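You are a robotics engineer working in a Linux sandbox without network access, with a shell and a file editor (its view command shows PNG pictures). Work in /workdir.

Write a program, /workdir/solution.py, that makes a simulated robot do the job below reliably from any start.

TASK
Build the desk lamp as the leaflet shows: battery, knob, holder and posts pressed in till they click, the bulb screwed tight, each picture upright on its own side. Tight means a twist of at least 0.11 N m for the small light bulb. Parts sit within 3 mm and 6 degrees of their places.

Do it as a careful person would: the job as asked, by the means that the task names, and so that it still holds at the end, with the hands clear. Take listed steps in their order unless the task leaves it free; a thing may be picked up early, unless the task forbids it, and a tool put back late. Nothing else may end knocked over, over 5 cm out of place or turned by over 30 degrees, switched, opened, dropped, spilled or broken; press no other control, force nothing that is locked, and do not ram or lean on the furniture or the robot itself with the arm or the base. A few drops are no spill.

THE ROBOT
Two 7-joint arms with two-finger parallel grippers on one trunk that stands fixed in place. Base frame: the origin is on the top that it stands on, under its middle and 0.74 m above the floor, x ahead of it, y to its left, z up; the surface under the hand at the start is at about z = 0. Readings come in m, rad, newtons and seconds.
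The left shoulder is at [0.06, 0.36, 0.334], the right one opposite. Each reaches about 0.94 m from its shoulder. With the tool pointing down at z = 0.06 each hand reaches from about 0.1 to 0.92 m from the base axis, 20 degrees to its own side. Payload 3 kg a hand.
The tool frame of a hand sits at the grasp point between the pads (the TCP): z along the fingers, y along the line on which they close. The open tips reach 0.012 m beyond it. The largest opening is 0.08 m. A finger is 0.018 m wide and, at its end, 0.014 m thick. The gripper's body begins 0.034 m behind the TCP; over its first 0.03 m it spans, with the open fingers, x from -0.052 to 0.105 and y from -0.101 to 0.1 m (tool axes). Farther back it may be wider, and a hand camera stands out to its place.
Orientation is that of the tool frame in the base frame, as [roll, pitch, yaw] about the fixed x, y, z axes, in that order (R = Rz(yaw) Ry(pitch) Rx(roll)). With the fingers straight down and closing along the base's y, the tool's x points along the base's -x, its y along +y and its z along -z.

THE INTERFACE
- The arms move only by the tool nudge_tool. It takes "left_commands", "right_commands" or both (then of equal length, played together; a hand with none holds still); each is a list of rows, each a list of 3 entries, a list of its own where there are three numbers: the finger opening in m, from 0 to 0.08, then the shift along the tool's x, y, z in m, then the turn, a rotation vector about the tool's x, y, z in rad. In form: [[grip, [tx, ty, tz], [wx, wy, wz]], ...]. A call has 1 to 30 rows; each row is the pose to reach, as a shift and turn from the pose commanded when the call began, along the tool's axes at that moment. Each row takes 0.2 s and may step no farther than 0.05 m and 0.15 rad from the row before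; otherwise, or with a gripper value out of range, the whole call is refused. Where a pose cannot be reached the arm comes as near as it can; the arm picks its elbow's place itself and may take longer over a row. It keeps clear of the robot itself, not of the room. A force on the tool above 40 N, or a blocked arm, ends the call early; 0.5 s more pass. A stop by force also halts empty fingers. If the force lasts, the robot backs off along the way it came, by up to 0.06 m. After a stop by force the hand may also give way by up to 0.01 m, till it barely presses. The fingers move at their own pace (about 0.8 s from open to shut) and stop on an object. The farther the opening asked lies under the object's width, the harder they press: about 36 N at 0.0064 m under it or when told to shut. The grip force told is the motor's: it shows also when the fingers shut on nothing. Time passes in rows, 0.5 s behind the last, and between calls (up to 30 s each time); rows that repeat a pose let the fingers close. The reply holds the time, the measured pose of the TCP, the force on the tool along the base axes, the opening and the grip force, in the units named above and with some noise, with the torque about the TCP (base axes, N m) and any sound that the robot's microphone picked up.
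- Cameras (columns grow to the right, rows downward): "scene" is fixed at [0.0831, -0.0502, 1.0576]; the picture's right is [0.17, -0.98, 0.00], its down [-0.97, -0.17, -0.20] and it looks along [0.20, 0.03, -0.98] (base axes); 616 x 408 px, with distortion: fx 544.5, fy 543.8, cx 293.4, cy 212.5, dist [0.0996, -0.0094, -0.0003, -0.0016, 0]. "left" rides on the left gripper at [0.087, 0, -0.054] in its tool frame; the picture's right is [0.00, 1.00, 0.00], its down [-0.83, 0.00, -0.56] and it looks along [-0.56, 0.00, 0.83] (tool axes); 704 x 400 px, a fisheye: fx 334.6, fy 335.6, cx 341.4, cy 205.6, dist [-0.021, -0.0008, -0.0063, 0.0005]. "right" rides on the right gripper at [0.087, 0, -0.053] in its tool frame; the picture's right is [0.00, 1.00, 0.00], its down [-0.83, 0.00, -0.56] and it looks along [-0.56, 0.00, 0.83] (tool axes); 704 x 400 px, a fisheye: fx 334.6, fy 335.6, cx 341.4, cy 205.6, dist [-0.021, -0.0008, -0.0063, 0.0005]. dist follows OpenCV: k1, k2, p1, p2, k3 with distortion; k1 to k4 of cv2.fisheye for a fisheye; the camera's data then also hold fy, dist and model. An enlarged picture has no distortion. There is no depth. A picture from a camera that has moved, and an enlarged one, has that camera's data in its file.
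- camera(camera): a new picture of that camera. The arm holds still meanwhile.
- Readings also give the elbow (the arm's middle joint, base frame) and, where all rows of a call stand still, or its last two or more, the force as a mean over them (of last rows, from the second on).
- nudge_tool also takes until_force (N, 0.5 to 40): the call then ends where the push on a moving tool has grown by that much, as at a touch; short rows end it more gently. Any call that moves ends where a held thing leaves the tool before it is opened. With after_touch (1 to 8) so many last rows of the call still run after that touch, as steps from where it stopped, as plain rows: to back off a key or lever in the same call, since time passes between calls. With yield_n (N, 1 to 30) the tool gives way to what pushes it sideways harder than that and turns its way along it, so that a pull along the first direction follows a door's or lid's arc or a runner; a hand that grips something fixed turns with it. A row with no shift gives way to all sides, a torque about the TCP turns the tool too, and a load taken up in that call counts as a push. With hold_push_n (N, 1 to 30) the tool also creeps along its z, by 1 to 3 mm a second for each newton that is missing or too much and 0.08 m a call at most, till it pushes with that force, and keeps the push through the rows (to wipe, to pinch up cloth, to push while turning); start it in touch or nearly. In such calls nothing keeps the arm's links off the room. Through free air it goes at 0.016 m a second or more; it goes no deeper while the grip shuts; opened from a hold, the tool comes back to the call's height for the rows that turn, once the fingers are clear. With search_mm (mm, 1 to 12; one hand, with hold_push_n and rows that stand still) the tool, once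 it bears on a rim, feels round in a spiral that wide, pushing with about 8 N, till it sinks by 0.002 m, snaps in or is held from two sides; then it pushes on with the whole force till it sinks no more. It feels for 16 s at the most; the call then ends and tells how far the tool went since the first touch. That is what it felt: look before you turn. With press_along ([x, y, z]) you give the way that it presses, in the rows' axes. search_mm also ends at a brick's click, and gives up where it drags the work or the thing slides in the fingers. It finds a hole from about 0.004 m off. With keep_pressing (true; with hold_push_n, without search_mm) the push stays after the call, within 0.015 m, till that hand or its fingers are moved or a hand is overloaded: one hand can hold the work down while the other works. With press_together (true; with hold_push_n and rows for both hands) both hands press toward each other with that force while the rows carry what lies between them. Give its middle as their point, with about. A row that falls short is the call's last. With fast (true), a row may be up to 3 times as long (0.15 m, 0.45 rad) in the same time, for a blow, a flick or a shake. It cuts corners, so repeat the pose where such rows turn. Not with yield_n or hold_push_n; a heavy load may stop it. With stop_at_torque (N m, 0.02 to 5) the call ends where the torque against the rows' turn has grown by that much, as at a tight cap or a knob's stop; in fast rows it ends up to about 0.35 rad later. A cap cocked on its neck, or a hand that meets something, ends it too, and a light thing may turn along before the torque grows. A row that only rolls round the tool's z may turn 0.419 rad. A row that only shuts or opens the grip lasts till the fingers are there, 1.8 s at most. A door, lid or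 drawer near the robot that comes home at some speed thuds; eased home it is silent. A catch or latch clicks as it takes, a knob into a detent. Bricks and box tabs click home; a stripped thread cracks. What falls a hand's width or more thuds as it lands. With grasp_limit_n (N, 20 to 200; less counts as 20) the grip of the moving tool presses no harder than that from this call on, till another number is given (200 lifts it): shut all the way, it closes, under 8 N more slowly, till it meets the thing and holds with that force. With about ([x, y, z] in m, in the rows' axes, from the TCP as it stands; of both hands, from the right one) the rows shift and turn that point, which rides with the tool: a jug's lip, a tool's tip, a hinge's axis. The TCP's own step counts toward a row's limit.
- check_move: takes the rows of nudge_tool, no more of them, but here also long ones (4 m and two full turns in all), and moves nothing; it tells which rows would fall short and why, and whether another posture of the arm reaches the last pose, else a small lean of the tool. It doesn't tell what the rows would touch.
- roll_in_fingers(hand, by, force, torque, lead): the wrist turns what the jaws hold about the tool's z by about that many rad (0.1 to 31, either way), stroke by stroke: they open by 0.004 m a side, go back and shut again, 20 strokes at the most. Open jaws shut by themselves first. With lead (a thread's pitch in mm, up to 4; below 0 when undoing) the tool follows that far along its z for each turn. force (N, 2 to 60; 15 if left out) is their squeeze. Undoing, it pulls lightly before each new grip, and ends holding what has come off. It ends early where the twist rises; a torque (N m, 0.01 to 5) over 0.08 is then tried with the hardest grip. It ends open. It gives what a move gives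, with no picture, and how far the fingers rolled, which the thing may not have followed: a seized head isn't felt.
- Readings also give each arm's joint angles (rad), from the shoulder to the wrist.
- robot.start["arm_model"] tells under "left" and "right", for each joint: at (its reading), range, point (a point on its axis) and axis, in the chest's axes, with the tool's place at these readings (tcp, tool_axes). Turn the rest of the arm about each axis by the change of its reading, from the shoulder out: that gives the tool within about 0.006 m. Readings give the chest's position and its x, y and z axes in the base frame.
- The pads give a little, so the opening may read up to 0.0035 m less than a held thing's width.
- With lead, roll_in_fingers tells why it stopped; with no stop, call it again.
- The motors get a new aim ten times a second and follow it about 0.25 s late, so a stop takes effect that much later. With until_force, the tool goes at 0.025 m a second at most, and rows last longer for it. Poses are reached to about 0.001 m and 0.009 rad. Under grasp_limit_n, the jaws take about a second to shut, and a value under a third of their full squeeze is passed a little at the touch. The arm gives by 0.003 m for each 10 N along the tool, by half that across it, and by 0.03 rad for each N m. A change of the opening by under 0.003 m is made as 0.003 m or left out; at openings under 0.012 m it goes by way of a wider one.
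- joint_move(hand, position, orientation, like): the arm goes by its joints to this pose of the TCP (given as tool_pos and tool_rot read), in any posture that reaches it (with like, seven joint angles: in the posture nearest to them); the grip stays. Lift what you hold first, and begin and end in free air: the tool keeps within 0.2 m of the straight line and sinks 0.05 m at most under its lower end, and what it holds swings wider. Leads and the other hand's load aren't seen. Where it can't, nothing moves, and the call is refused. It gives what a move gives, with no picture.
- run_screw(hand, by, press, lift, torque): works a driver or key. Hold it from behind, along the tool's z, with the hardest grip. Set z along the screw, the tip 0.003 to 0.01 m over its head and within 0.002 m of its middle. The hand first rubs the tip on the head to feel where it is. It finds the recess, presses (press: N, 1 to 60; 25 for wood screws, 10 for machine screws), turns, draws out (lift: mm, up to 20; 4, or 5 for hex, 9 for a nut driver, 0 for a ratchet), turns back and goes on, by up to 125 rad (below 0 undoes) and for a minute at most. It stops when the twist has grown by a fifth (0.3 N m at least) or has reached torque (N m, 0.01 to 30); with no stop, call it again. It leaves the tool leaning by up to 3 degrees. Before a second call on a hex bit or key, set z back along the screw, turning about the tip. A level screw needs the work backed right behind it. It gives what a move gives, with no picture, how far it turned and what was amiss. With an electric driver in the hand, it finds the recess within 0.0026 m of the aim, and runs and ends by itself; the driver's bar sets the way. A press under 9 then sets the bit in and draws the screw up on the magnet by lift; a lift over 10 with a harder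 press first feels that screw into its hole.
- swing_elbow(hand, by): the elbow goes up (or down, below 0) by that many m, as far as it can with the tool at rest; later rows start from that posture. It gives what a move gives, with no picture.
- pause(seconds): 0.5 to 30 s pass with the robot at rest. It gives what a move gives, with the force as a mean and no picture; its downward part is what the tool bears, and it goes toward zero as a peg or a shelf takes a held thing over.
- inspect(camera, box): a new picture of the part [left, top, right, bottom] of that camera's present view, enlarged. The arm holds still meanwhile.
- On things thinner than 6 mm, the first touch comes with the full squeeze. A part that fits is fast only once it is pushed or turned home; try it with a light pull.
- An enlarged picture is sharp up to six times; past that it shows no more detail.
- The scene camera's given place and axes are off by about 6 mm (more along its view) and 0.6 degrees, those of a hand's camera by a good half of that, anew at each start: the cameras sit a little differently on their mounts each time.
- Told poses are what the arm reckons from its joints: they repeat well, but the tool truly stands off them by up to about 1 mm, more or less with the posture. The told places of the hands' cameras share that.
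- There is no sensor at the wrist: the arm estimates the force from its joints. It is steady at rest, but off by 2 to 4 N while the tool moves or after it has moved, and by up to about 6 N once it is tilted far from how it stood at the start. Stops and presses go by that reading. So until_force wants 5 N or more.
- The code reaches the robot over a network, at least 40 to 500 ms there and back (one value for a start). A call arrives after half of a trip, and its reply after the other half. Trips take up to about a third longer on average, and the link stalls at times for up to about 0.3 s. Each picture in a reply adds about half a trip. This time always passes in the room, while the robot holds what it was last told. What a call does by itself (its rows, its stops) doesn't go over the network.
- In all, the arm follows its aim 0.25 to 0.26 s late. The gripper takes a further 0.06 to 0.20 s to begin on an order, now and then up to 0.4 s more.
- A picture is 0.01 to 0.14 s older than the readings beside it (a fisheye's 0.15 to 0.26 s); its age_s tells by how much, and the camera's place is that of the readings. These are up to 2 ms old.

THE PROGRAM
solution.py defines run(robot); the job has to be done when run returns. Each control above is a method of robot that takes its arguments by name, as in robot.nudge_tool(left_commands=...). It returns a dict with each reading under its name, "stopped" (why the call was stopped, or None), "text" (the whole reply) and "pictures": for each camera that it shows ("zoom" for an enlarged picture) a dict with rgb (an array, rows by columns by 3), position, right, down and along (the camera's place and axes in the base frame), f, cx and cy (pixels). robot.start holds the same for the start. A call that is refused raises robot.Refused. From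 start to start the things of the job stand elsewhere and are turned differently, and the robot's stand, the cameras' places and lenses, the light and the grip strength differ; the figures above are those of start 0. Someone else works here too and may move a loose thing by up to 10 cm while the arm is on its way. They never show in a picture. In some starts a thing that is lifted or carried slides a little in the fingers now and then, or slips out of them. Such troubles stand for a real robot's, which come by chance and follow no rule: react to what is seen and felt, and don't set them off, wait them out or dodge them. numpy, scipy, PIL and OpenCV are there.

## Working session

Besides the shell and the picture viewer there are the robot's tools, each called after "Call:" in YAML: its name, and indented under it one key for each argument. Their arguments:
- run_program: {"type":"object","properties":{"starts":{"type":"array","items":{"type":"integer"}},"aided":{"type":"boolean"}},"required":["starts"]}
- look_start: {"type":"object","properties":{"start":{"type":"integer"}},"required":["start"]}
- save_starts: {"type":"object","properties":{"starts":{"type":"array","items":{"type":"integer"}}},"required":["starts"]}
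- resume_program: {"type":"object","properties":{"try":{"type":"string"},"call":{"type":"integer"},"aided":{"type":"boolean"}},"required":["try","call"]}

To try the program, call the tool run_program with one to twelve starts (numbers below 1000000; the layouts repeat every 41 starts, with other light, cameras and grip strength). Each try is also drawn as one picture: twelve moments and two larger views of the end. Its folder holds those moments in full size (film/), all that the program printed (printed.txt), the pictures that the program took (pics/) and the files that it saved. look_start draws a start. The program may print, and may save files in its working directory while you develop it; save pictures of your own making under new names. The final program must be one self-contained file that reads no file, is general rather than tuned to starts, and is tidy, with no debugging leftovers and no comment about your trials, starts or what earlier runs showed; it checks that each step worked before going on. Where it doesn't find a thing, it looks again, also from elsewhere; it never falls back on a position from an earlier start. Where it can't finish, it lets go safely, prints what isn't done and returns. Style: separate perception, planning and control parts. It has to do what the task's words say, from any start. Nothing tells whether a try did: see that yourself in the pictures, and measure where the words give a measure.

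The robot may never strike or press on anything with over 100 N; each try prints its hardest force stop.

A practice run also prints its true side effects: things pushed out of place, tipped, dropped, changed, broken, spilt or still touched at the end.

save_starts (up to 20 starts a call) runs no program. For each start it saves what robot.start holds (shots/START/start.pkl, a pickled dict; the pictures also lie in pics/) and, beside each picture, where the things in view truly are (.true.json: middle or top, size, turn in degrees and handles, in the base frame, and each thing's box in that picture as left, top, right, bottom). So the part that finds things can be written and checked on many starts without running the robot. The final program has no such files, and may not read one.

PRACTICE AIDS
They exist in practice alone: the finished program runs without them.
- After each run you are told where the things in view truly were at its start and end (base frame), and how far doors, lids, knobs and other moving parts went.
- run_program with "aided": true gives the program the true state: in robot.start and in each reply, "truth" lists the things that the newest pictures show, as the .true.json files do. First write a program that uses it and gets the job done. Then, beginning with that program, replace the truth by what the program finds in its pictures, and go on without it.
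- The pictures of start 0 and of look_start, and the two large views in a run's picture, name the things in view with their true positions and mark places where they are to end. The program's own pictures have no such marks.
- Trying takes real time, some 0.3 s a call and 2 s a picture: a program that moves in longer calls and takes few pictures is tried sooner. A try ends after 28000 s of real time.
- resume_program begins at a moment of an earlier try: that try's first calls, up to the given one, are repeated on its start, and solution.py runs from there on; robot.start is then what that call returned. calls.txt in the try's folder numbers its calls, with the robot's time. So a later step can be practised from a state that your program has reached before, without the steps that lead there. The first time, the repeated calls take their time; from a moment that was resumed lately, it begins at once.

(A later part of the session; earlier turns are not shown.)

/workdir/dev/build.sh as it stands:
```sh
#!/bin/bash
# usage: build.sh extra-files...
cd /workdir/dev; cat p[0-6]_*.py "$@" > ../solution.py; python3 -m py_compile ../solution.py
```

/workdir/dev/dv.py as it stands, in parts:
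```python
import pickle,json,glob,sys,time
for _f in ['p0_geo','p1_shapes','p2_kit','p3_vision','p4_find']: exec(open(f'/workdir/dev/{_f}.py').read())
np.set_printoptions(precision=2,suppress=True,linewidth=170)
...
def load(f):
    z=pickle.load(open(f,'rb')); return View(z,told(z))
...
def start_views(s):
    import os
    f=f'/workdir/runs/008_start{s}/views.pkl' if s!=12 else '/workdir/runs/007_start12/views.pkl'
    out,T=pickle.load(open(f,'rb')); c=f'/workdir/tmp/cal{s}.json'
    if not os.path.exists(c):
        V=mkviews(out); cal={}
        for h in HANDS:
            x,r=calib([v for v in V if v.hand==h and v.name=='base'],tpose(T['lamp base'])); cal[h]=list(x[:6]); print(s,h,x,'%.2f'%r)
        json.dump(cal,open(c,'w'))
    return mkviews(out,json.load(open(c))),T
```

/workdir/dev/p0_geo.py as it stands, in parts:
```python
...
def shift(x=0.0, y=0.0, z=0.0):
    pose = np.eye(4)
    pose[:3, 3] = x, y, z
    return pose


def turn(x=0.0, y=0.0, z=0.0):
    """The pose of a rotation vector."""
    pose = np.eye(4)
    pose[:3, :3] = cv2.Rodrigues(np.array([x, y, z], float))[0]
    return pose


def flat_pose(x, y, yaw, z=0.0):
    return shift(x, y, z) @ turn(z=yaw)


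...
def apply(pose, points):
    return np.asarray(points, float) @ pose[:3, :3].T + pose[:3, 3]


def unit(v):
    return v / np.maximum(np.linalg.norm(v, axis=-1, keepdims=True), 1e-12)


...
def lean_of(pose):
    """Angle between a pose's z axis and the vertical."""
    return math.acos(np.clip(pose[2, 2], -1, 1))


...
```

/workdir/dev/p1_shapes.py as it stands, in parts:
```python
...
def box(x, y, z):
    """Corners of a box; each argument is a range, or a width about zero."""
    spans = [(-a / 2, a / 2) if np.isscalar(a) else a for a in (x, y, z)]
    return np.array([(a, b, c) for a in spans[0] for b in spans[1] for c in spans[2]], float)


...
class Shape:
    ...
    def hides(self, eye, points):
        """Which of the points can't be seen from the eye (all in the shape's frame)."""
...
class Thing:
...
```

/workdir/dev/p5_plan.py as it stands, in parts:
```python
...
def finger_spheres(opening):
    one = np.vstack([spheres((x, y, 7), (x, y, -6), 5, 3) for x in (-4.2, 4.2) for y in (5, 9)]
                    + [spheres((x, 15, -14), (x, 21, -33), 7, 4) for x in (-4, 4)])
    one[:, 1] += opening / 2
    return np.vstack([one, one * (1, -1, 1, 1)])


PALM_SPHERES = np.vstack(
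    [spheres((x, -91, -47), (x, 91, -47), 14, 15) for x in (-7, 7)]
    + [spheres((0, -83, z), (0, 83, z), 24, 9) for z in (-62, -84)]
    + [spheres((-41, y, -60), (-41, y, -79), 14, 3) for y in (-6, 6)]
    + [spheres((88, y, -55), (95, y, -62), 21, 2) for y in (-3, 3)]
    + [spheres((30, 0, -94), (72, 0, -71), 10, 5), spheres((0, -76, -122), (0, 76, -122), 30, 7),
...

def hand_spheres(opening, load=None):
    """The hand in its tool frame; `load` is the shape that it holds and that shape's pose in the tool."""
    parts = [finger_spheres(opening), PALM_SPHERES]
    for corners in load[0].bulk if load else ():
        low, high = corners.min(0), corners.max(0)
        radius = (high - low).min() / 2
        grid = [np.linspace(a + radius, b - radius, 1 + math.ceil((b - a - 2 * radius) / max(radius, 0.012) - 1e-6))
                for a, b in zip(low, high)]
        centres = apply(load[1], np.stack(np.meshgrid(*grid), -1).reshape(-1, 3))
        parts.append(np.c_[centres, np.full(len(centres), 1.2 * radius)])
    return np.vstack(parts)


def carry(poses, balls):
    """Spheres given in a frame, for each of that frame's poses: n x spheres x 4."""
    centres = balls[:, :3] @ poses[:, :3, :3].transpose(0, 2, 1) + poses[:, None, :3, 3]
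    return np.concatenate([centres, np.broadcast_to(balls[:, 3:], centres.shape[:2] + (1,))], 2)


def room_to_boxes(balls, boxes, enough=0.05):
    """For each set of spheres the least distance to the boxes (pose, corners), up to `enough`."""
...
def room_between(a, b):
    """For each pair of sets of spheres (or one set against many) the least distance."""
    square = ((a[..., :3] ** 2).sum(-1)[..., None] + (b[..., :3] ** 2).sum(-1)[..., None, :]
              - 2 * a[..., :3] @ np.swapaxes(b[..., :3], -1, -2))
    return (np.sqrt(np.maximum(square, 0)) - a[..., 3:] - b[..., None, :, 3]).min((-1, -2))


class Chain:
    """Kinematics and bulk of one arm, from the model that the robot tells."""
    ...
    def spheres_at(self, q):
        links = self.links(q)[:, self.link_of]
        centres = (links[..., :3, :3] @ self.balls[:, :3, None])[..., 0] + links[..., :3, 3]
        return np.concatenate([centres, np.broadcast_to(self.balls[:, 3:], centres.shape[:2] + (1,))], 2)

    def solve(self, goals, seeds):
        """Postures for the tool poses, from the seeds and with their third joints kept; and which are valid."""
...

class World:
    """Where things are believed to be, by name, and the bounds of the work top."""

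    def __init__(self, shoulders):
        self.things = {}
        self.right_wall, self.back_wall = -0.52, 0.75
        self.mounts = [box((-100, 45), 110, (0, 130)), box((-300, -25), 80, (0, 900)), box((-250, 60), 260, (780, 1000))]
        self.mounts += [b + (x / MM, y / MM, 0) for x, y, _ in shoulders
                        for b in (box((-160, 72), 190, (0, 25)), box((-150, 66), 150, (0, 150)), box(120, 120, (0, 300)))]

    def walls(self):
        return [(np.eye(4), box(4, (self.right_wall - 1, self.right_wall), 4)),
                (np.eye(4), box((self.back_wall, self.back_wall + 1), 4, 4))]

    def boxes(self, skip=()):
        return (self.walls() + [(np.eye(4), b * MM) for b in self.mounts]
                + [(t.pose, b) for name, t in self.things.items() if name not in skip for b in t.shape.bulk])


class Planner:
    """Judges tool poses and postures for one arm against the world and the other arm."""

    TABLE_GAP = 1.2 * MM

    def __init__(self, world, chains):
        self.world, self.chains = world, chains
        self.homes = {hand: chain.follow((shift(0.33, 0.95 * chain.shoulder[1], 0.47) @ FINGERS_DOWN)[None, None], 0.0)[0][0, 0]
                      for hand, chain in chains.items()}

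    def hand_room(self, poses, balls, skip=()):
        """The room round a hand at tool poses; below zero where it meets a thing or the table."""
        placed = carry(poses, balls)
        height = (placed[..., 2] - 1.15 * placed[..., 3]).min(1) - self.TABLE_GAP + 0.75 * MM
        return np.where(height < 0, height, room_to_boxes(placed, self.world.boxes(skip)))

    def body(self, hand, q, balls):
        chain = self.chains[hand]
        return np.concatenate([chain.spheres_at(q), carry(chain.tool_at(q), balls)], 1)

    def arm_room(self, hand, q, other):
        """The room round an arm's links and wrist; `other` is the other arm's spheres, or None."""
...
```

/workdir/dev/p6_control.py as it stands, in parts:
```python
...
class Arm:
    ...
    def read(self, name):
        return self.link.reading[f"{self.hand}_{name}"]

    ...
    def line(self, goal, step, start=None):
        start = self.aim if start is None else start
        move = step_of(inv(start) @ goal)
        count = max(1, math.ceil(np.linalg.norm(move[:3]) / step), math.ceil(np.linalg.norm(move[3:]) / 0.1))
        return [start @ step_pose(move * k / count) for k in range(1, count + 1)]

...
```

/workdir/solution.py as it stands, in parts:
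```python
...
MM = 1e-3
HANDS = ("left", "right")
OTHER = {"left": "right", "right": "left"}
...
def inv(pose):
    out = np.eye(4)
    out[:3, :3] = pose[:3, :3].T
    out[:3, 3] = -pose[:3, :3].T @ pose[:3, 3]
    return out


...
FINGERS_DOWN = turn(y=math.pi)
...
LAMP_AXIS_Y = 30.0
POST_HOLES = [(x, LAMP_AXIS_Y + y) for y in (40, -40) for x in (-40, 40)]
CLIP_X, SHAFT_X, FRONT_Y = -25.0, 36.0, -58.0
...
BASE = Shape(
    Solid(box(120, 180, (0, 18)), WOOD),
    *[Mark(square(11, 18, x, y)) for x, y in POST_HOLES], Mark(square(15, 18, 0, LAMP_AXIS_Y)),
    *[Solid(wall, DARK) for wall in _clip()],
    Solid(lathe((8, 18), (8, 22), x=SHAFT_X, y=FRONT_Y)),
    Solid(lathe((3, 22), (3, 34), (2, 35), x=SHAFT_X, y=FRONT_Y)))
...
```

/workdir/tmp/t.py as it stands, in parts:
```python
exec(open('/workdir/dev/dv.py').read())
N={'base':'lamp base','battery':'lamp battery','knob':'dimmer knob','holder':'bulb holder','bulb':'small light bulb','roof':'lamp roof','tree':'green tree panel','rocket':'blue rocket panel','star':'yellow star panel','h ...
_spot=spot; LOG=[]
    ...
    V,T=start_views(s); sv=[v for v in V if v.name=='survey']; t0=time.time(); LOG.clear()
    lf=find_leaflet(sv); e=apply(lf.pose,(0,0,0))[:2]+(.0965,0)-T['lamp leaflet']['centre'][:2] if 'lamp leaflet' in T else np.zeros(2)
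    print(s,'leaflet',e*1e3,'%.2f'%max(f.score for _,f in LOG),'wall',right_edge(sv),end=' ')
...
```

View /workdir/tmp/leaf.png

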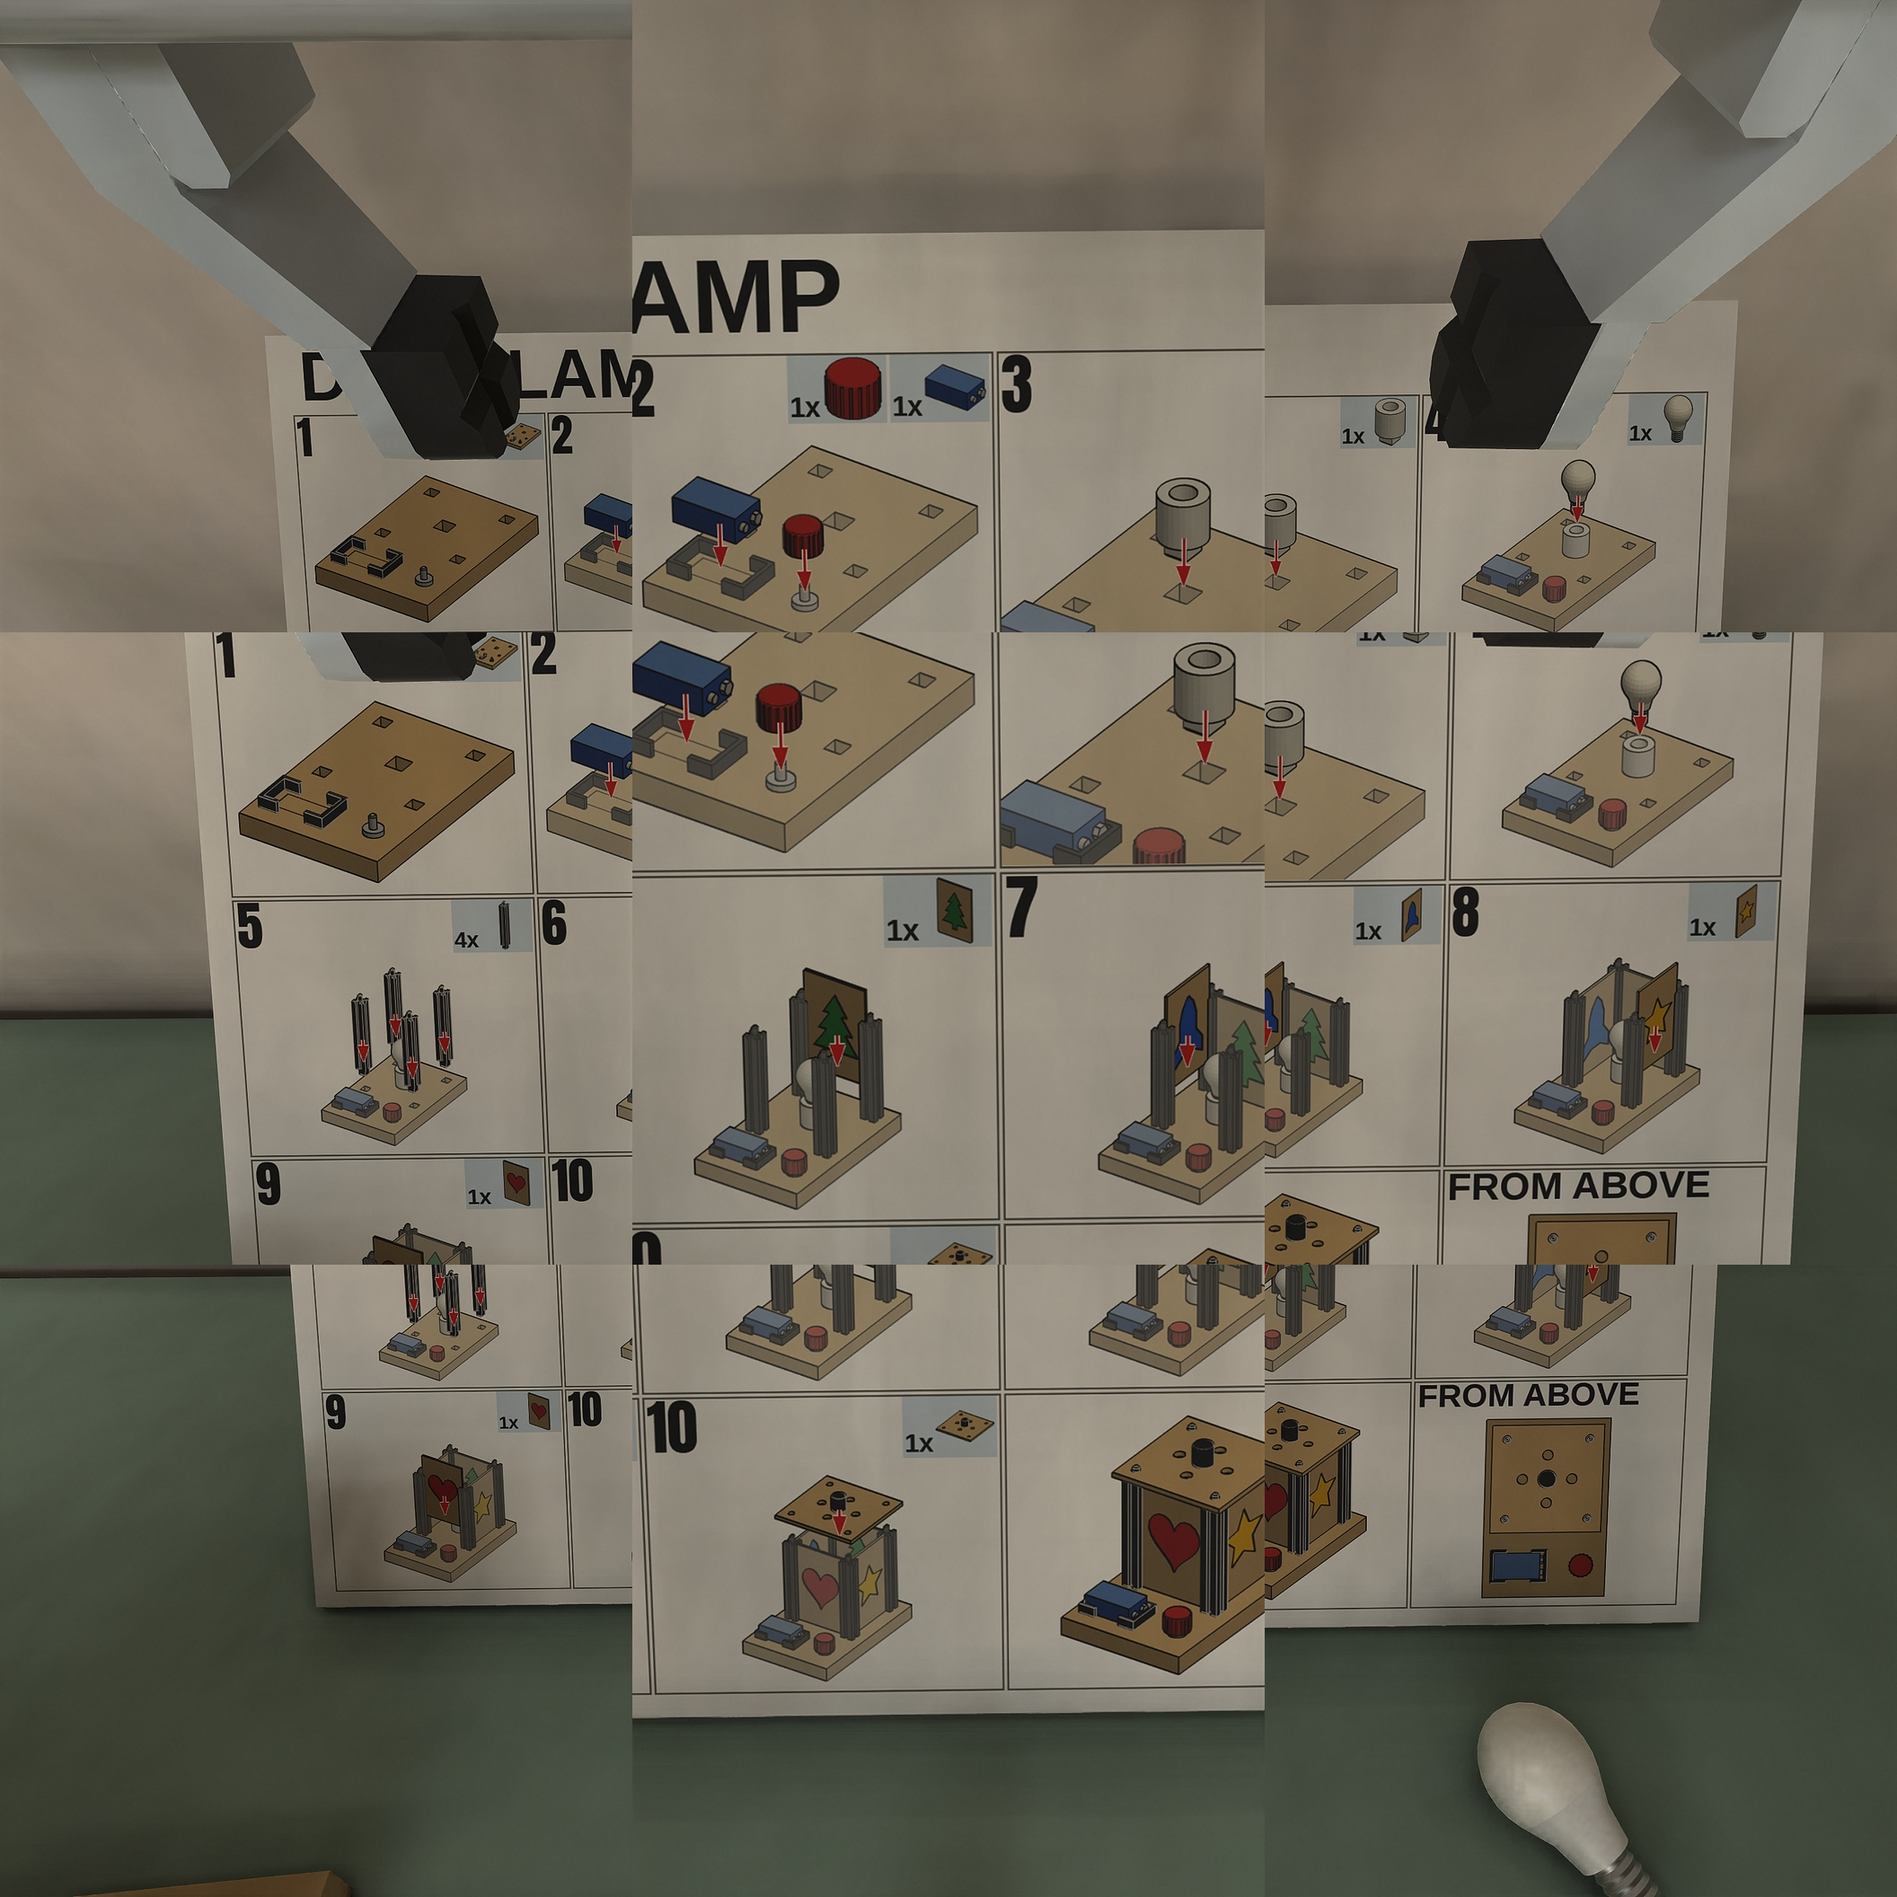

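```bash
cd /workdir/dev; mv p6_control.py p7_control.py; sed -i 's/p\[0-6\]_/p[0-9]_/' build.sh
python3 - <<'E'
import re
s=open('p5_plan.py').read()
old=s[s.index('class World:'):s.index('class Planner:')]
new='''class World:
    """Where things are believed to be, by name, and the bounds of the work top.

    `carriers` tells, for a part that sits in the stand, the rack or the base, which of them it moves with."""

    def __init__(self, shoulders):
        self.things, self.carriers = {}, {}
        self.right_wall, self.back_wall = -0.52, 0.75
        self.mounts = [box((-100, 45), 110, (0, 130)), box((-300, -25), 80, (0, 900)), box((-250, 60), 260, (780, 1000))]
        self.mounts += [b + (x / MM, y / MM, 0) for x, y, _ in shoulders
                        for b in (box((-160, 72), 190, (0, 25)), box((-150, 66), 150, (0, 150)), box(120, 120, (0, 300)))]

    def put(self, name, thing, carrier=None):
        self.things[name], self.carriers[name] = thing, carrier

    def take(self, name):
        self.things.pop(name, None)
        self.carriers.pop(name, None)

    def riders(self, name):
        return [rider for rider, carrier in self.carriers.items() if carrier == name]

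    def move(self, name, pose):
        motion = pose @ inv(self.things[name].pose)
        for each in (name, *self.riders(name)):
            self.things[each] = Thing(self.things[each].shape, motion @ self.things[each].pose)

    def others(self, *names):
        return [thing for name, thing in self.things.items() if name not in names]

    def walls(self):
        return [(np.eye(4), box(4, (self.right_wall - 1, self.right_wall), 4)),
                (np.eye(4), box((self.back_wall, self.back_wall + 1), 4, 4))]

    def boxes(self, skip=()):
        return (self.walls() + [(np.eye(4), b * MM) for b in self.mounts]
                + [(thing.pose, b) for thing in self.others(*skip) for b in thing.shape.bulk])


'''
s=s.replace(old,new)
old=s[s.index('def hand_spheres'):s.index('def carry')]
new='''def hand_spheres(opening):
    return np.vstack([finger_spheres(opening), PALM_SPHERES])


def thing_spheres(thing):
    """Spheres that fill a thing's bulk."""
    parts = []
    for corners in thing.shape.bulk:
        low, high = corners.min(0), corners.max(0)
        radius = (high - low).min() / 2
        grid = [np.linspace(a + radius, b - radius, 1 + math.ceil((b - a - 2 * radius) / max(radius, 0.012) - 1e-6))
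                for a, b in zip(low, high)]
        centres = apply(thing.pose, np.stack(np.meshgrid(*grid), -1).reshape(-1, 3))
        parts.append(np.c_[centres, np.full(len(centres), 1.2 * radius)])
    return np.vstack(parts)


'''
s=s.replace(old,new)
open('p5_plan.py','w').write(s)
E
cat > p6_moves.py <<'E'


# ======================================================================================
# Planning: the parts, how each may be held, and the way from where it lies to its seat
# ======================================================================================

@dataclass
class Grasp:
    """The tool's pose in a part's frame, and the part's width between the pads."""
    pose: np.ndarray
    width: float

    @property
    def opening(self):
        return min(self.width + 0.011, 0.08)


@dataclass
class Part:
    """`seats` are equally right poses on the base; the part first meets its place `entry` above them."""
    name: str
    shape: Shape
    seats: list
    grasps: list
    entry: float
    fit: str = "loose"


def pinches(height, width, turns, pitches):
    """Grasps at a height (mm) on a part's axis: turned about it in steps, and pitched (degrees) away from it."""
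    return [Grasp(shift(z=height * MM) @ turn(z=2 * math.pi * k / turns) @ FINGERS_DOWN @ turn(y=math.radians(pitch)),
                  width * MM) for k in range(turns) for pitch in pitches]


def seats(x, y, z, turns, yaw=0.0):
    return [flat_pose(x * MM, y * MM, yaw + 2 * math.pi * k / turns, z * MM) for k in range(turns)]


def panel(name, x, y):
    return Part(name, PANELS[name], seats(x, LAMP_AXIS_Y + y, DECK, 2, math.pi / 2 if x else 0.0),
                pinches(100, 3, 2, (0, 15, -15)), 110 * MM)


SIDEWAYS = (60, 75, 90, 105, 120, -60, -75, -90, -105, -120)
POST_NAMES = [f"post {k + 1}" for k in range(4)]
STEPS = [
    Part("battery", BATTERY, seats(CLIP_X, CONTROLS_Y, DECK, 1), pinches(14, 26.5, 2, (0, 15, -15, 30)), 9 * MM, "click"),
    Part("knob", KNOB, seats(SHAFT_X, CONTROLS_Y, 24, 12), pinches(14, 23.6, 12, (0, 25, -20)), 11 * MM, "click"),
    Part("holder", HOLDER, seats(0, LAMP_AXIS_Y, DECK, 4),
         pinches(23, 28, 24, (0,)) + pinches(0, 28, 24, SIDEWAYS) + pinches(13, 28, 24, SIDEWAYS), 11 * MM, "click"),
    Part("bulb", BULB, seats(0, LAMP_AXIS_Y, DECK + 9, 12),
         pinches(46, 35, 12, (0,)) + pinches(7, 13.4, 24, SIDEWAYS) + pinches(43.5, 35, 24, SIDEWAYS), 17 * MM, "screw"),
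    *[Part(name, POST, seats(x, y, DECK, 4), pinches(100, 16, 4, (0, 15, -15)), 11 * MM, "click")
      for name, (x, y) in zip(POST_NAMES, POST_HOLES)],
    panel("tree", 0, 40), panel("rocket", -40, 0), panel("star", 40, 0), panel("heart", 0, -40),
    Part("roof", ROOF, seats(0, LAMP_AXIS_Y, DECK + 110, 4), pinches(19.5, 18, 12, (0, 25, -20)), 9 * MM)]


@dataclass
class Reach:
    """A way for a hand to bring a grasp to a part's pose: by the joints to `posture`, then straight on."""
    hand: str
    grasp: Grasp
    pose: np.ndarray
    before: np.ndarray
    posture: np.ndarray = None
    cost: float = math.inf

    @property
    def tool(self):
        return self.pose @ self.grasp.pose


def cheapest(reaches):
    return min(reaches, key=lambda reach: reach.cost, default=None)


def camera_pose(target, distance, azimuth, slant):
    """A camera that faces the target along the azimuth, slanted from straight down."""
    return shift(*target) @ turn(z=azimuth) @ turn(y=-slant) @ shift(z=distance) @ FINGERS_DOWN @ turn(z=math.pi / 2)


class Tactics:
    """Chooses grasps, seats, places to hand a part over or to lay it down, and places to look from."""

    STAND_OFF, HOVER = 0.06, 0.035
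    LENS = np.array([0.087, 0.0, -0.054])

    def __init__(self, planner):
        self.planner, self.world = planner, planner.world
        self.parked = {hand: planner.body(hand, planner.homes[hand], hand_spheres(0.08))[0] for hand in HANDS}

    def feasible(self, reaches, skip=(), alone=True):
        """Those of the reaches that are free, with their postures and costs filled in."""
        out = []
        for hand, opening in {(reach.hand, reach.grasp.opening) for reach in reaches}:
            group = [reach for reach in reaches if (reach.hand, reach.grasp.opening) == (hand, opening)]
            paths = np.array([np.linspace(reach.before, reach.tool, 5) for reach in group])
            room = self.planner.hand_room(paths.reshape(-1, 4, 4), hand_spheres(opening), skip).reshape(-1, 5).min(1)
            free = np.flatnonzero(room > 0.5 * MM)
            postures, costs = self.planner.postures(hand, paths[free, ::2], self.parked[OTHER[hand]] if alone else None)
            for k, posture, cost in zip(free, postures, costs):
                group[k].posture, group[k].cost = posture[0], cost + 1.5 * max(0.0, 1 - room[k] / 0.012)
            out += [reach for reach in group if math.isfinite(reach.cost)]
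        return sorted(out, key=lambda reach: reach.cost)

    def hidden_share(self, reach, shape, skip):
        """How much of the shape at the reach's pose is hidden from the camera at the reach's start."""
        eye, points = apply(reach.before, self.LENS), apply(reach.pose, (shape.corners + shape.middle) / 2)
        hidden = np.zeros(len(points), bool)
        for thing in self.world.others(*skip):
            if np.linalg.norm(thing.middle - eye) < thing.shape.radius + 0.25:
                hidden |= thing.shape.hides(apply(inv(thing.pose), eye), apply(inv(thing.pose), points))
        return hidden.mean()

    def picks(self, part, pose):
        """The ways to take hold of a part that rests at a pose, its fingers drawn back where the table is near."""
        reaches, tips = [], box(18, 1, (0, 12)) * MM
        for grasp in part.grasps:
            tool = pose @ grasp.pose
            if tool[2, 2] > -0.8 or abs(tool[2, 1]) > 0.3:
                continue
            lowest = apply(tool, tips)[:, 2].min() - abs(tool[2, 1]) * (grasp.opening / 2 + 0.014)
            back = max(0.0, (1.6 * MM - lowest) / -tool[2, 2])
            if back < 0.007:
                grasp = Grasp(grasp.pose @ shift(z=-back), grasp.width)
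                reaches += [Reach(hand, grasp, pose, pose @ grasp.pose @ shift(z=-self.STAND_OFF)) for hand in HANDS]
        reaches = self.feasible(reaches, [part.name])
        for reach in reaches:
            reach.cost += 2.5 * lean_of(reach.tool @ FINGERS_DOWN) + 2 * self.hidden_share(reach, part.shape, [part.name])
        return sorted(reaches, key=lambda reach: reach.cost)

    def seatings(self, part, hand, grasps):
        """The ways in which a hand could seat the part, holding it by one of the grasps."""
        upright = [g for g in grasps if lean_of(g.pose @ FINGERS_DOWN) < (0.12 if part.fit == "screw" else 0.6)]
        poses = [self.world.things["base"].pose @ seat for seat in part.seats]
        reaches = self.feasible([Reach(hand, grasp, pose, shift(z=part.entry + self.HOVER) @ pose @ grasp.pose)
                                 for grasp in upright for pose in poses], [part.name])
        for reach in reaches:
            reach.cost += lean_of(reach.tool @ FINGERS_DOWN)
        return sorted(reaches, key=lambda reach: reach.cost)

    def partners(self, held, grasps):
        """Those grasps that the other hand can come to while the part is held by `held`, with the room left."""
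        giver = carry(held.pose[None], hand_spheres(held.opening))[0]
        out = []
        for grasp in grasps:
            path = np.array([grasp.pose @ shift(z=-back) for back in (0, 0.02, self.STAND_OFF)])
            room = room_between(carry(path, hand_spheres(grasp.opening)), giver).min()
            palm_room = room_between(carry(path[:1], PALM_SPHERES), giver).min()
            if room > 1.5 * MM and palm_room > 0.008:
                out.append((grasp, palm_room))
        return out

    def final_grasps(self, part):
        """For each hand, the part's grasps by which it could seat it."""
        return {hand: list({id(r.grasp): r.grasp for r in self.seatings(part, hand, part.grasps)}.values()) for hand in HANDS}

    def pick(self, part, pose, finals):
        """The best way to pick a part up, and how many changes of grasp it will still need."""
        options = []
        for reach in self.picks(part, pose):
            if options and min(options, key=lambda option: option[0])[0] < reach.cost:
                break
            seating = cheapest(self.seatings(part, reach.hand, [reach.grasp]))
            if seating:
                options.append((reach.cost + seating.cost, 0, reach))
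            elif partners := self.partners(reach.grasp, finals[OTHER[reach.hand]]):
                options.append((reach.cost + 4 - 30 * min(max(room for _, room in partners), 0.025), 1, reach))
            elif self.world.carriers.get(part.name) is None:
                options.append((reach.cost + 8, 2, reach))
        _, changes, reach = min(options, key=lambda option: option[0], default=(0, math.inf, None))
        return reach, changes

    def meeting(self, part, giver, held, finals):
        """Where two hands can pass a part: the giver's reach and the taker's, or None."""
        taker = OTHER[giver]
        places = [shift(x, y, z) @ turn(z=yaw) @ turn(y=tilt) for z in (0.17, 0.23, 0.3) for x in (0.3, 0.38, 0.46)
                  for y in (-0.06, 0.06) for yaw in (0, 0.5, -0.5) for tilt in (0, -0.4)]
        partners = self.partners(held, finals[taker])
        for grasp, _ in sorted(partners, key=lambda p: -min(p[1], 0.025) - 0.02 * abs(p[0].pose[:3, 1] @ held.pose[:3, 1]))[:3]:
            along = {giver: held.pose[:3, 2], taker: grasp.pose[:3, 2]}
            across = unit(along["right"] - along["left"])
            ahead = unit(np.cross(across, 1e-3 * held.pose[:3, 0] - along["right"] - along["left"]))
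            frame = shift(*grasp.pose[:3, 3])
            frame[:3, :3] = np.c_[ahead, across, np.cross(ahead, across)]
            pairs = [[Reach(hand, g, place @ inv(frame), place @ inv(frame) @ g.pose @ shift(z=-self.STAND_OFF))
                      for hand, g in ((giver, held), (taker, grasp))] for place in places]
            self.feasible([reach for pair in pairs for reach in pair], [part.name], alone=False)
            for give, take in sorted(pairs, key=lambda pair: pair[0].cost + pair[1].cost + 5 * pair[1].tool[2, 3]):
                if math.isfinite(give.cost + take.cost) and self._apart(give, take):
                    return give, take
        return None

    def _apart(self, *reaches):
        """Whether two arms keep their links off each other at the ends of their reaches."""
        bodies, links = [], []
        for reach in reaches:
            chain = self.planner.chains[reach.hand]
            q = chain.solve(reach.tool[None], reach.posture)[0]
            bodies.append(self.planner.body(reach.hand, q, PALM_SPHERES))
            links.append(chain.spheres_at(q))
        return min(room_between(links[0], bodies[1])[0], room_between(links[1], bodies[0])[0]) > 0.03

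    def resting_place(self, part, hand, held, finals):
        """A free place on the table from which the held part can be taken further, or None."""
        rests = [stance for stance in STANCES[part.shape] if (stance @ held.pose)[2, 2] < -0.8]
        rests = [turn(z=k * math.pi / 4) @ stance for stance in rests[:1] for k in range(8)]
        spots = np.array([(x, y, 0.012, 0.0) for x in np.arange(0.16, 0.58, 0.03) for y in np.arange(-0.3, 0.36, 0.03)])
        room = room_to_boxes(spots[:, None], self.world.boxes([part.name]), 0.2) - part.shape.radius
        merit = np.minimum(room, 0.06) - 0.1 * np.linalg.norm(spots[:, :2] - (0.36, 0.0), axis=1)
        for k in [k for k in np.argsort(-merit) if room[k] > 0.008][:12]:
            poses = [shift(*(spots[k, :2] - apply(rest, part.shape.middle)[:2])) @ rest for rest in rests]
            for reach in self.feasible([Reach(hand, held, pose, shift(z=self.HOVER) @ pose @ held.pose) for pose in poses]):
                if self.pick(part, reach.pose, finals)[1] < 2:
                    return reach
        return None

    def vantages(self, hand, cameras, mount, balls):
        """Those camera poses that the hand can take up, as (cost, camera pose, posture)."""
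        tools = np.array(cameras) @ inv(mount)
        free = np.flatnonzero(self.planner.hand_room(tools, balls) > 0.03)
        postures, costs = self.planner.postures(hand, tools[free, None], self.parked[OTHER[hand]])
        return [(cost, cameras[k], q[0]) for k, q, cost in zip(free, postures, costs) if math.isfinite(cost)]
E
cat > t_plan.py <<'E'
import pickle,json,sys,time
for _f in ['p0_geo','p1_shapes','p2_kit','p3_vision','p4_find','p5_plan','p6_moves']: exec(open(f'/workdir/dev/{_f}.py').read())
np.set_printoptions(precision=2,suppress=True,linewidth=170)
def tpose(t,z=0): return flat_pose(*t['centre'][:2],math.radians(t['yaw']),z)
def make(s,rng):
    st=pickle.load(open(f'/workdir/shots/{s}/start.pkl','rb')); T={}
    for c in ('scene','left','right'):
        for t in json.load(open(f'/workdir/shots/{s}/pics/000_{c}.true.json'))['things']: T[t['name']+(str(t['centre']) if 'post' in t['name'] else '')]=t
    C={h:Chain(st,h) for h in HANDS}; W=World([c.shoulder for c in C.values()])
    def add(n,S,key,rest=np.eye(4),yaw=None):
        if key not in T: print('missing',key); return
        t=T[key]; P=turn(z=math.radians(t['yaw']) if yaw is None else yaw)@rest
        W.put(n,Thing(S,shift(*(np.array(t['centre'])-apply(P,S.middle))[:2])@P))
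    add('base',BASE,'lamp base'); add('stand',STAND,'lamp parts stand'); add('battery',BATTERY,'lamp battery'); add('knob',KNOB,'dimmer knob'); add('roof',ROOF,'lamp roof')
    add('holder',HOLDER,'bulb holder',STANCES[HOLDER][0],rng.uniform(0,6.28)); add('bulb',BULB,'small light bulb',STANCES[BULB][0],rng.uniform(0,6.28))
    for n,p in zip(POST_NAMES,STAND_PLACES): W.put(n,Thing(POST,W.things['stand'].pose@shift(*np.array(p)*MM)),'stand')
    ps={n:t for n in PANELS for k,t in T.items() if n in k}
    for n,t in ps.items(): W.put(n,Thing(PANELS[n],tpose(t,.004)),'rack')
    if len(ps)==4: W.put('rack',Thing(RACK,flat_pose(*np.mean([t['centre'][:2] for t in ps.values()],0),math.radians(t['yaw']))))
    t=T['lamp leaflet']; W.put('leaflet',Thing(LEAFLET,tpose(t)@shift(0,-.093,.006)@turn(x=math.pi/3)))
    return W,Tactics(Planner(W,C))
if __name__=='__main__':
  for s in eval(sys.argv[1]):
    W,K=make(s,np.random.default_rng(s)); line=[]; t0=time.time()
    for part in STEPS:
        if part.name not in W.things: continue
        fin=K.final_grasps(part); txt=part.name[:6]+':'
        for it in range(3):
            r,ch=K.pick(part,W.things[part.name].pose,fin)
            if r is None: txt+='NOPICK'; break
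            txt+='%s%.1f'%(r.hand[0],r.cost)+('/%d°'%math.degrees(lean_of(r.tool@FINGERS_DOWN)) if lean_of(r.tool@FINGERS_DOWN)>.05 else '')
            W.take(part.name); h,g=r.hand,r.grasp
            if ch==2:
                p=K.resting_place(part,h,g,fin)
                if p is None: txt+='NOREST'; break
                W.put(part.name,Thing(part.shape,p.pose)); txt+='_'; continue
            if ch==1:
                m=K.meeting(part,h,g,fin)
                if m is None: txt+='NOMEET'; break
                txt+='(z%d,%.2f,%.1f)'%(g.pose[2,3]*1e3,m[1].tool[2,3],m[0].cost+m[1].cost); h,g=m[1].hand,m[1].grasp
            se=cheapest(K.seatings(part,h,[g])); txt+='>%.1f'%se.cost; break
        W.put(part.name,Thing(part.shape,W.things['base'].pose@part.seats[0]),'base'); line.append(txt)
    print(s,' '.join(line),'%.0fs'%(time.time()-t0),flush=True)
E
timeout 550 python3 t_plan.py "range(0,6)"
```

```text
0 batter:l1.6/14°>1.5 knob:l0.4>0.8 holder:l0.0(z0,0.17,0.7)>0.1 bulb:l0.7/14°_l0.0(z8,0.17,0.8)>0.0 post 1:l0.0>0.4 post 2:l0.7/15°>0.4 post 3:l0.8/15°>0.3 post 4:r1.6/15°>0.3 tree:l0.5>0.5 rocket:l0.4>0.1 star:r0.0>0.0 heart:r0.5>0.0 roof:r0.4>0.0 6s
missing lamp parts standTraceback (most recent call last):
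  File "/workdir/dev/t_plan.py", line 24, in <module>
    W,K=make(s,np.random.default_rng(s)); line=[]; t0=time.time()
        ~~~~^^^^^^^^^^^^^^^^^^^^^^^^^^^^
  File "/workdir/dev/t_plan.py", line 16, in make
    for n,p in zip(POST_NAMES,STAND_PLACES): W.put(n,Thing(POST,W.things['stand'].pose@shift(*np.array(p)*MM)),'stand')
                                                                ~~~~~~~~^^^^^^^^^
KeyError: 'stand'
```

```bash
cd /workdir/dev; ls ../runs/008_start1/; grep -c . ../runs/008_start1/calls.txt; python3 - <<'E'
s=open('t_plan.py').read()
s=s.replace("""    for n,p in zip(POST_NAMES,STAND_PLACES): W.put(n,Thing(POST,W.things['stand'].pose@shift(*np.array(p)*MM)),'stand')""",
"""    if 'stand' in W.things:
        for n,p in zip(POST_NAMES,STAND_PLACES): W.put(n,Thing(POST,W.things['stand'].pose@shift(*np.array(p)*MM)),'stand')
    else:
        for n,t in zip(POST_NAMES,[t for k,t in T.items() if 'post' in k]): W.put(n,Thing(POST,tpose(t,.018)),'stand')""")
s=s.replace("""    C={h""","""    import os
    f=f'/workdir/runs/008_start{s}/views.pkl'
    if os.path.exists(f): T.update(pickle.load(open(f,'rb'))[1])
    C={h""").replace("print('missing',key)","print('missing',key,end=' ')")
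open('t_plan.py','w').write(s)
E
timeout 550 python3 t_plan.py "range(0,20)"
```

```text
calls.txt
film
film.png
pics
printed.txt
solution.py
views.pkl
73
0 batter:l1.6/14°>1.5 knob:l0.4>0.8 holder:l0.0(z0,0.17,0.7)>0.1 bulb:l0.7/14°_l0.0(z8,0.17,0.8)>0.0 post 1:l0.0>0.4 post 2:l0.7/15°>0.4 post 3:l0.8/15°>0.3 post 4:r1.6/15°>0.3 tree:l0.5>0.5 rocket:l0.4>0.1 star:r0.0>0.0 heart:r0.5>0.0 roof:r0.4>0.0 7s
missing lamp parts stand 1 batter:r0.0>1.3 knob:l0.0>1.3 holder:r0.7/15°(z0,0.17,0.5)>0.8 bulb:l0.0(z8,0.17,0.8)>0.0 post 1:r0.0>0.1 post 2:r0.0>0.0 post 3:r0.1>0.0 post 4:r0.3>0.0 tree:l0.4>0.8 rocket:r0.8>0.1 star:r0.0>0.0 heart:r0.7/15°>0.4 roof:r1.5/19°>0.4 8s
2 batter:l0.0>1.3 knob:l0.3>0.8 holder:NOPICK bulb:r0.1(z8,0.23,0.5)>0.2 post 1:r0.0>0.0 post 2:r0.0>0.0 post 3:l0.0>0.0 post 4:l0.0>0.0 tree:l0.7>0.5 rocket:l0.6>0.1 star:r0.2>0.0 heart:l0.7>0.0 roof:r0.3>0.0 5s
missing lamp parts stand 3 batter:l1.0>1.4 knob:l0.0>0.8 holder:l0.7_l0.1(z0,0.17,0.7)>0.1 bulb:l1.3/15°_l0.0(z8,0.17,0.8)>0.0 post 1:l0.0>0.0 post 2:l0.8>0.0 post 3:r1.0>0.0 post 4:r0.9>0.0 tree:l0.0>0.0 rocket:l0.0>0.0 star:l0.0>0.0 heart:l0.1>0.0 roof:r0.3>0.0 7s
missing lamp parts stand 4 batter:r0.4>1.3 knob:r0.3>0.8 holder:l0.1(z0,0.17,0.7)>0.1 bulb:r0.1(z8,0.23,0.5)>0.6 post 1:r0.0>0.0 post 2:r0.0>0.0 post 3:r0.1>0.0 post 4:r0.3>0.0 tree:l0.7>0.3 rocket:l0.3>0.8 star:r0.0>0.0 heart:l0.6>0.8 roof:r1.0>0.0 6s
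5 batter:r0.4>1.7 knob:r0.8>0.8 holder:l0.4(z0,0.17,0.7)>0.1 bulb:l0.0(z8,0.17,0.8)>0.0 post 1:r0.0>0.0 post 2:l0.0>0.0 post 3:r0.2>0.0 post 4:l0.0>0.3 tree:l0.4>0.1 rocket:l0.4>0.5 star:r0.0>0.0 heart:l0.5>0.5 roof:r0.8>0.0 6s
6 batter:r0.2>1.3 knob:r0.0>0.8 holder:l0.0(z0,0.17,0.7)>0.1 bulb:l0.9(z8,0.17,0.8)>0.0 post 1:l0.0>0.0 post 2:l0.0>0.0 post 3:l0.0>0.0 post 4:l0.3>0.0 tree:l0.7>0.0 rocket:r2.0/14°>0.3 star:r0.7/14°>0.4 heart:l1.5/14°>0.3 roof:r0.3>0.0 6s
missing lamp parts stand 7 batter:r0.1>1.3 knob:l0.0>0.8 holder:l0.1(z0,0.17,0.7)>0.1 bulb:l0.2(z8,0.17,0.8)>0.0 post 1:r0.0>0.0 post 2:r0.1>0.0 post 3:r0.3>0.0 post 4:l0.0>0.3 tree:l0.7/15°>1.1 rocket:r0.8>0.0 star:r0.0>0.0 heart:l0.1>0.4 roof:r1.0/19°>0.4 6s
8 batter:l0.2>1.3 knob:l1.2>0.8 holder:r0.4_r0.3(z0,0.17,0.7)>0.1 bulb:l1.1(z8,0.17,0.8)>0.0 post 1:l0.0>0.0 post 2:l0.0>0.0 post 3:l0.6>0.0 post 4:r0.9>0.0 tree:l0.1>0.0 rocket:l0.0>0.0 star:l0.0>0.0 heart:l0.1>0.0 roof:r0.7>0.0 6s
missing lamp parts stand 9 batter:l0.0NOREST knob:l0.0>1.5 holder:l0.2(z0,0.17,0.9)>0.2 bulb:r0.3(z8,0.23,0.5)>0.5 post 1:r0.0>0.0 post 2:r0.0>0.2 post 3:r0.0>0.7 post 4:l0.0>0.2 tree:l0.5>0.5 rocket:r1.0>0.0 star:l0.3>0.2 heart:l0.6>0.6 roof:r0.5>0.1 15s
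missing lamp parts stand 10 batter:l0.0>1.3 knob:l0.2>0.8 holder:r0.0(z0,0.17,0.7)>0.1 bulb:l1.8(z8,0.17,0.8)>0.0 post 1:l0.0>0.0 post 2:l0.0>0.0 post 3:l0.6>0.0 post 4:l0.7/14°>0.4 tree:l0.4>0.0 rocket:l0.3>0.0 star:r0.0>0.0 heart:l0.5>0.0 roof:r0.5>0.0 6s
11 batter:l0.0>1.9 knob:r0.1>0.8 holder:l2.2/14°_r0.4(z0,0.17,0.7)>0.4 bulb:l0.0(z8,0.17,0.8)>0.0 post 1:l0.0>0.3 post 2:l0.0>0.7 post 3:l0.7/14°>0.3 post 4:l1.1/14°>0.3 tree:l0.2>0.5 rocket:l0.0>0.1 star:r0.0>0.0 heart:l0.1>0.0 roof:r1.3/19°>0.4 6s
missing lamp parts stand 12 batter:r0.0>1.3 knob:r0.1>0.8 holder:r0.9(z0,0.17,0.7)>0.1 bulb:l1.3(z8,0.17,0.8)>0.0 post 1:l0.0>0.0 post 2:l0.0>0.0 post 3:l0.7/14°>0.7 post 4:l0.7/14°>0.4 tree:l0.7>0.0 rocket:l0.2>0.0 star:r0.0>0.0 heart:r0.5>0.0 roof:r1.2/20°>0.4 6sTraceback (most recent call last):
  File "/workdir/dev/t_plan.py", line 30, in <module>
    W,K=make(s,np.random.default_rng(s)); line=[]; t0=time.time()
        ~~~~^^^^^^^^^^^^^^^^^^^^^^^^^^^^
  File "/workdir/dev/t_plan.py", line 26, in make
    t=T['lamp leaflet']; W.put('leaflet',Thing(LEAFLET,tpose(t)@shift(0,-.093,.006)@turn(x=math.pi/3)))
      ~^^^^^^^^^^^^^^^^
KeyError: 'lamp leaflet'
```

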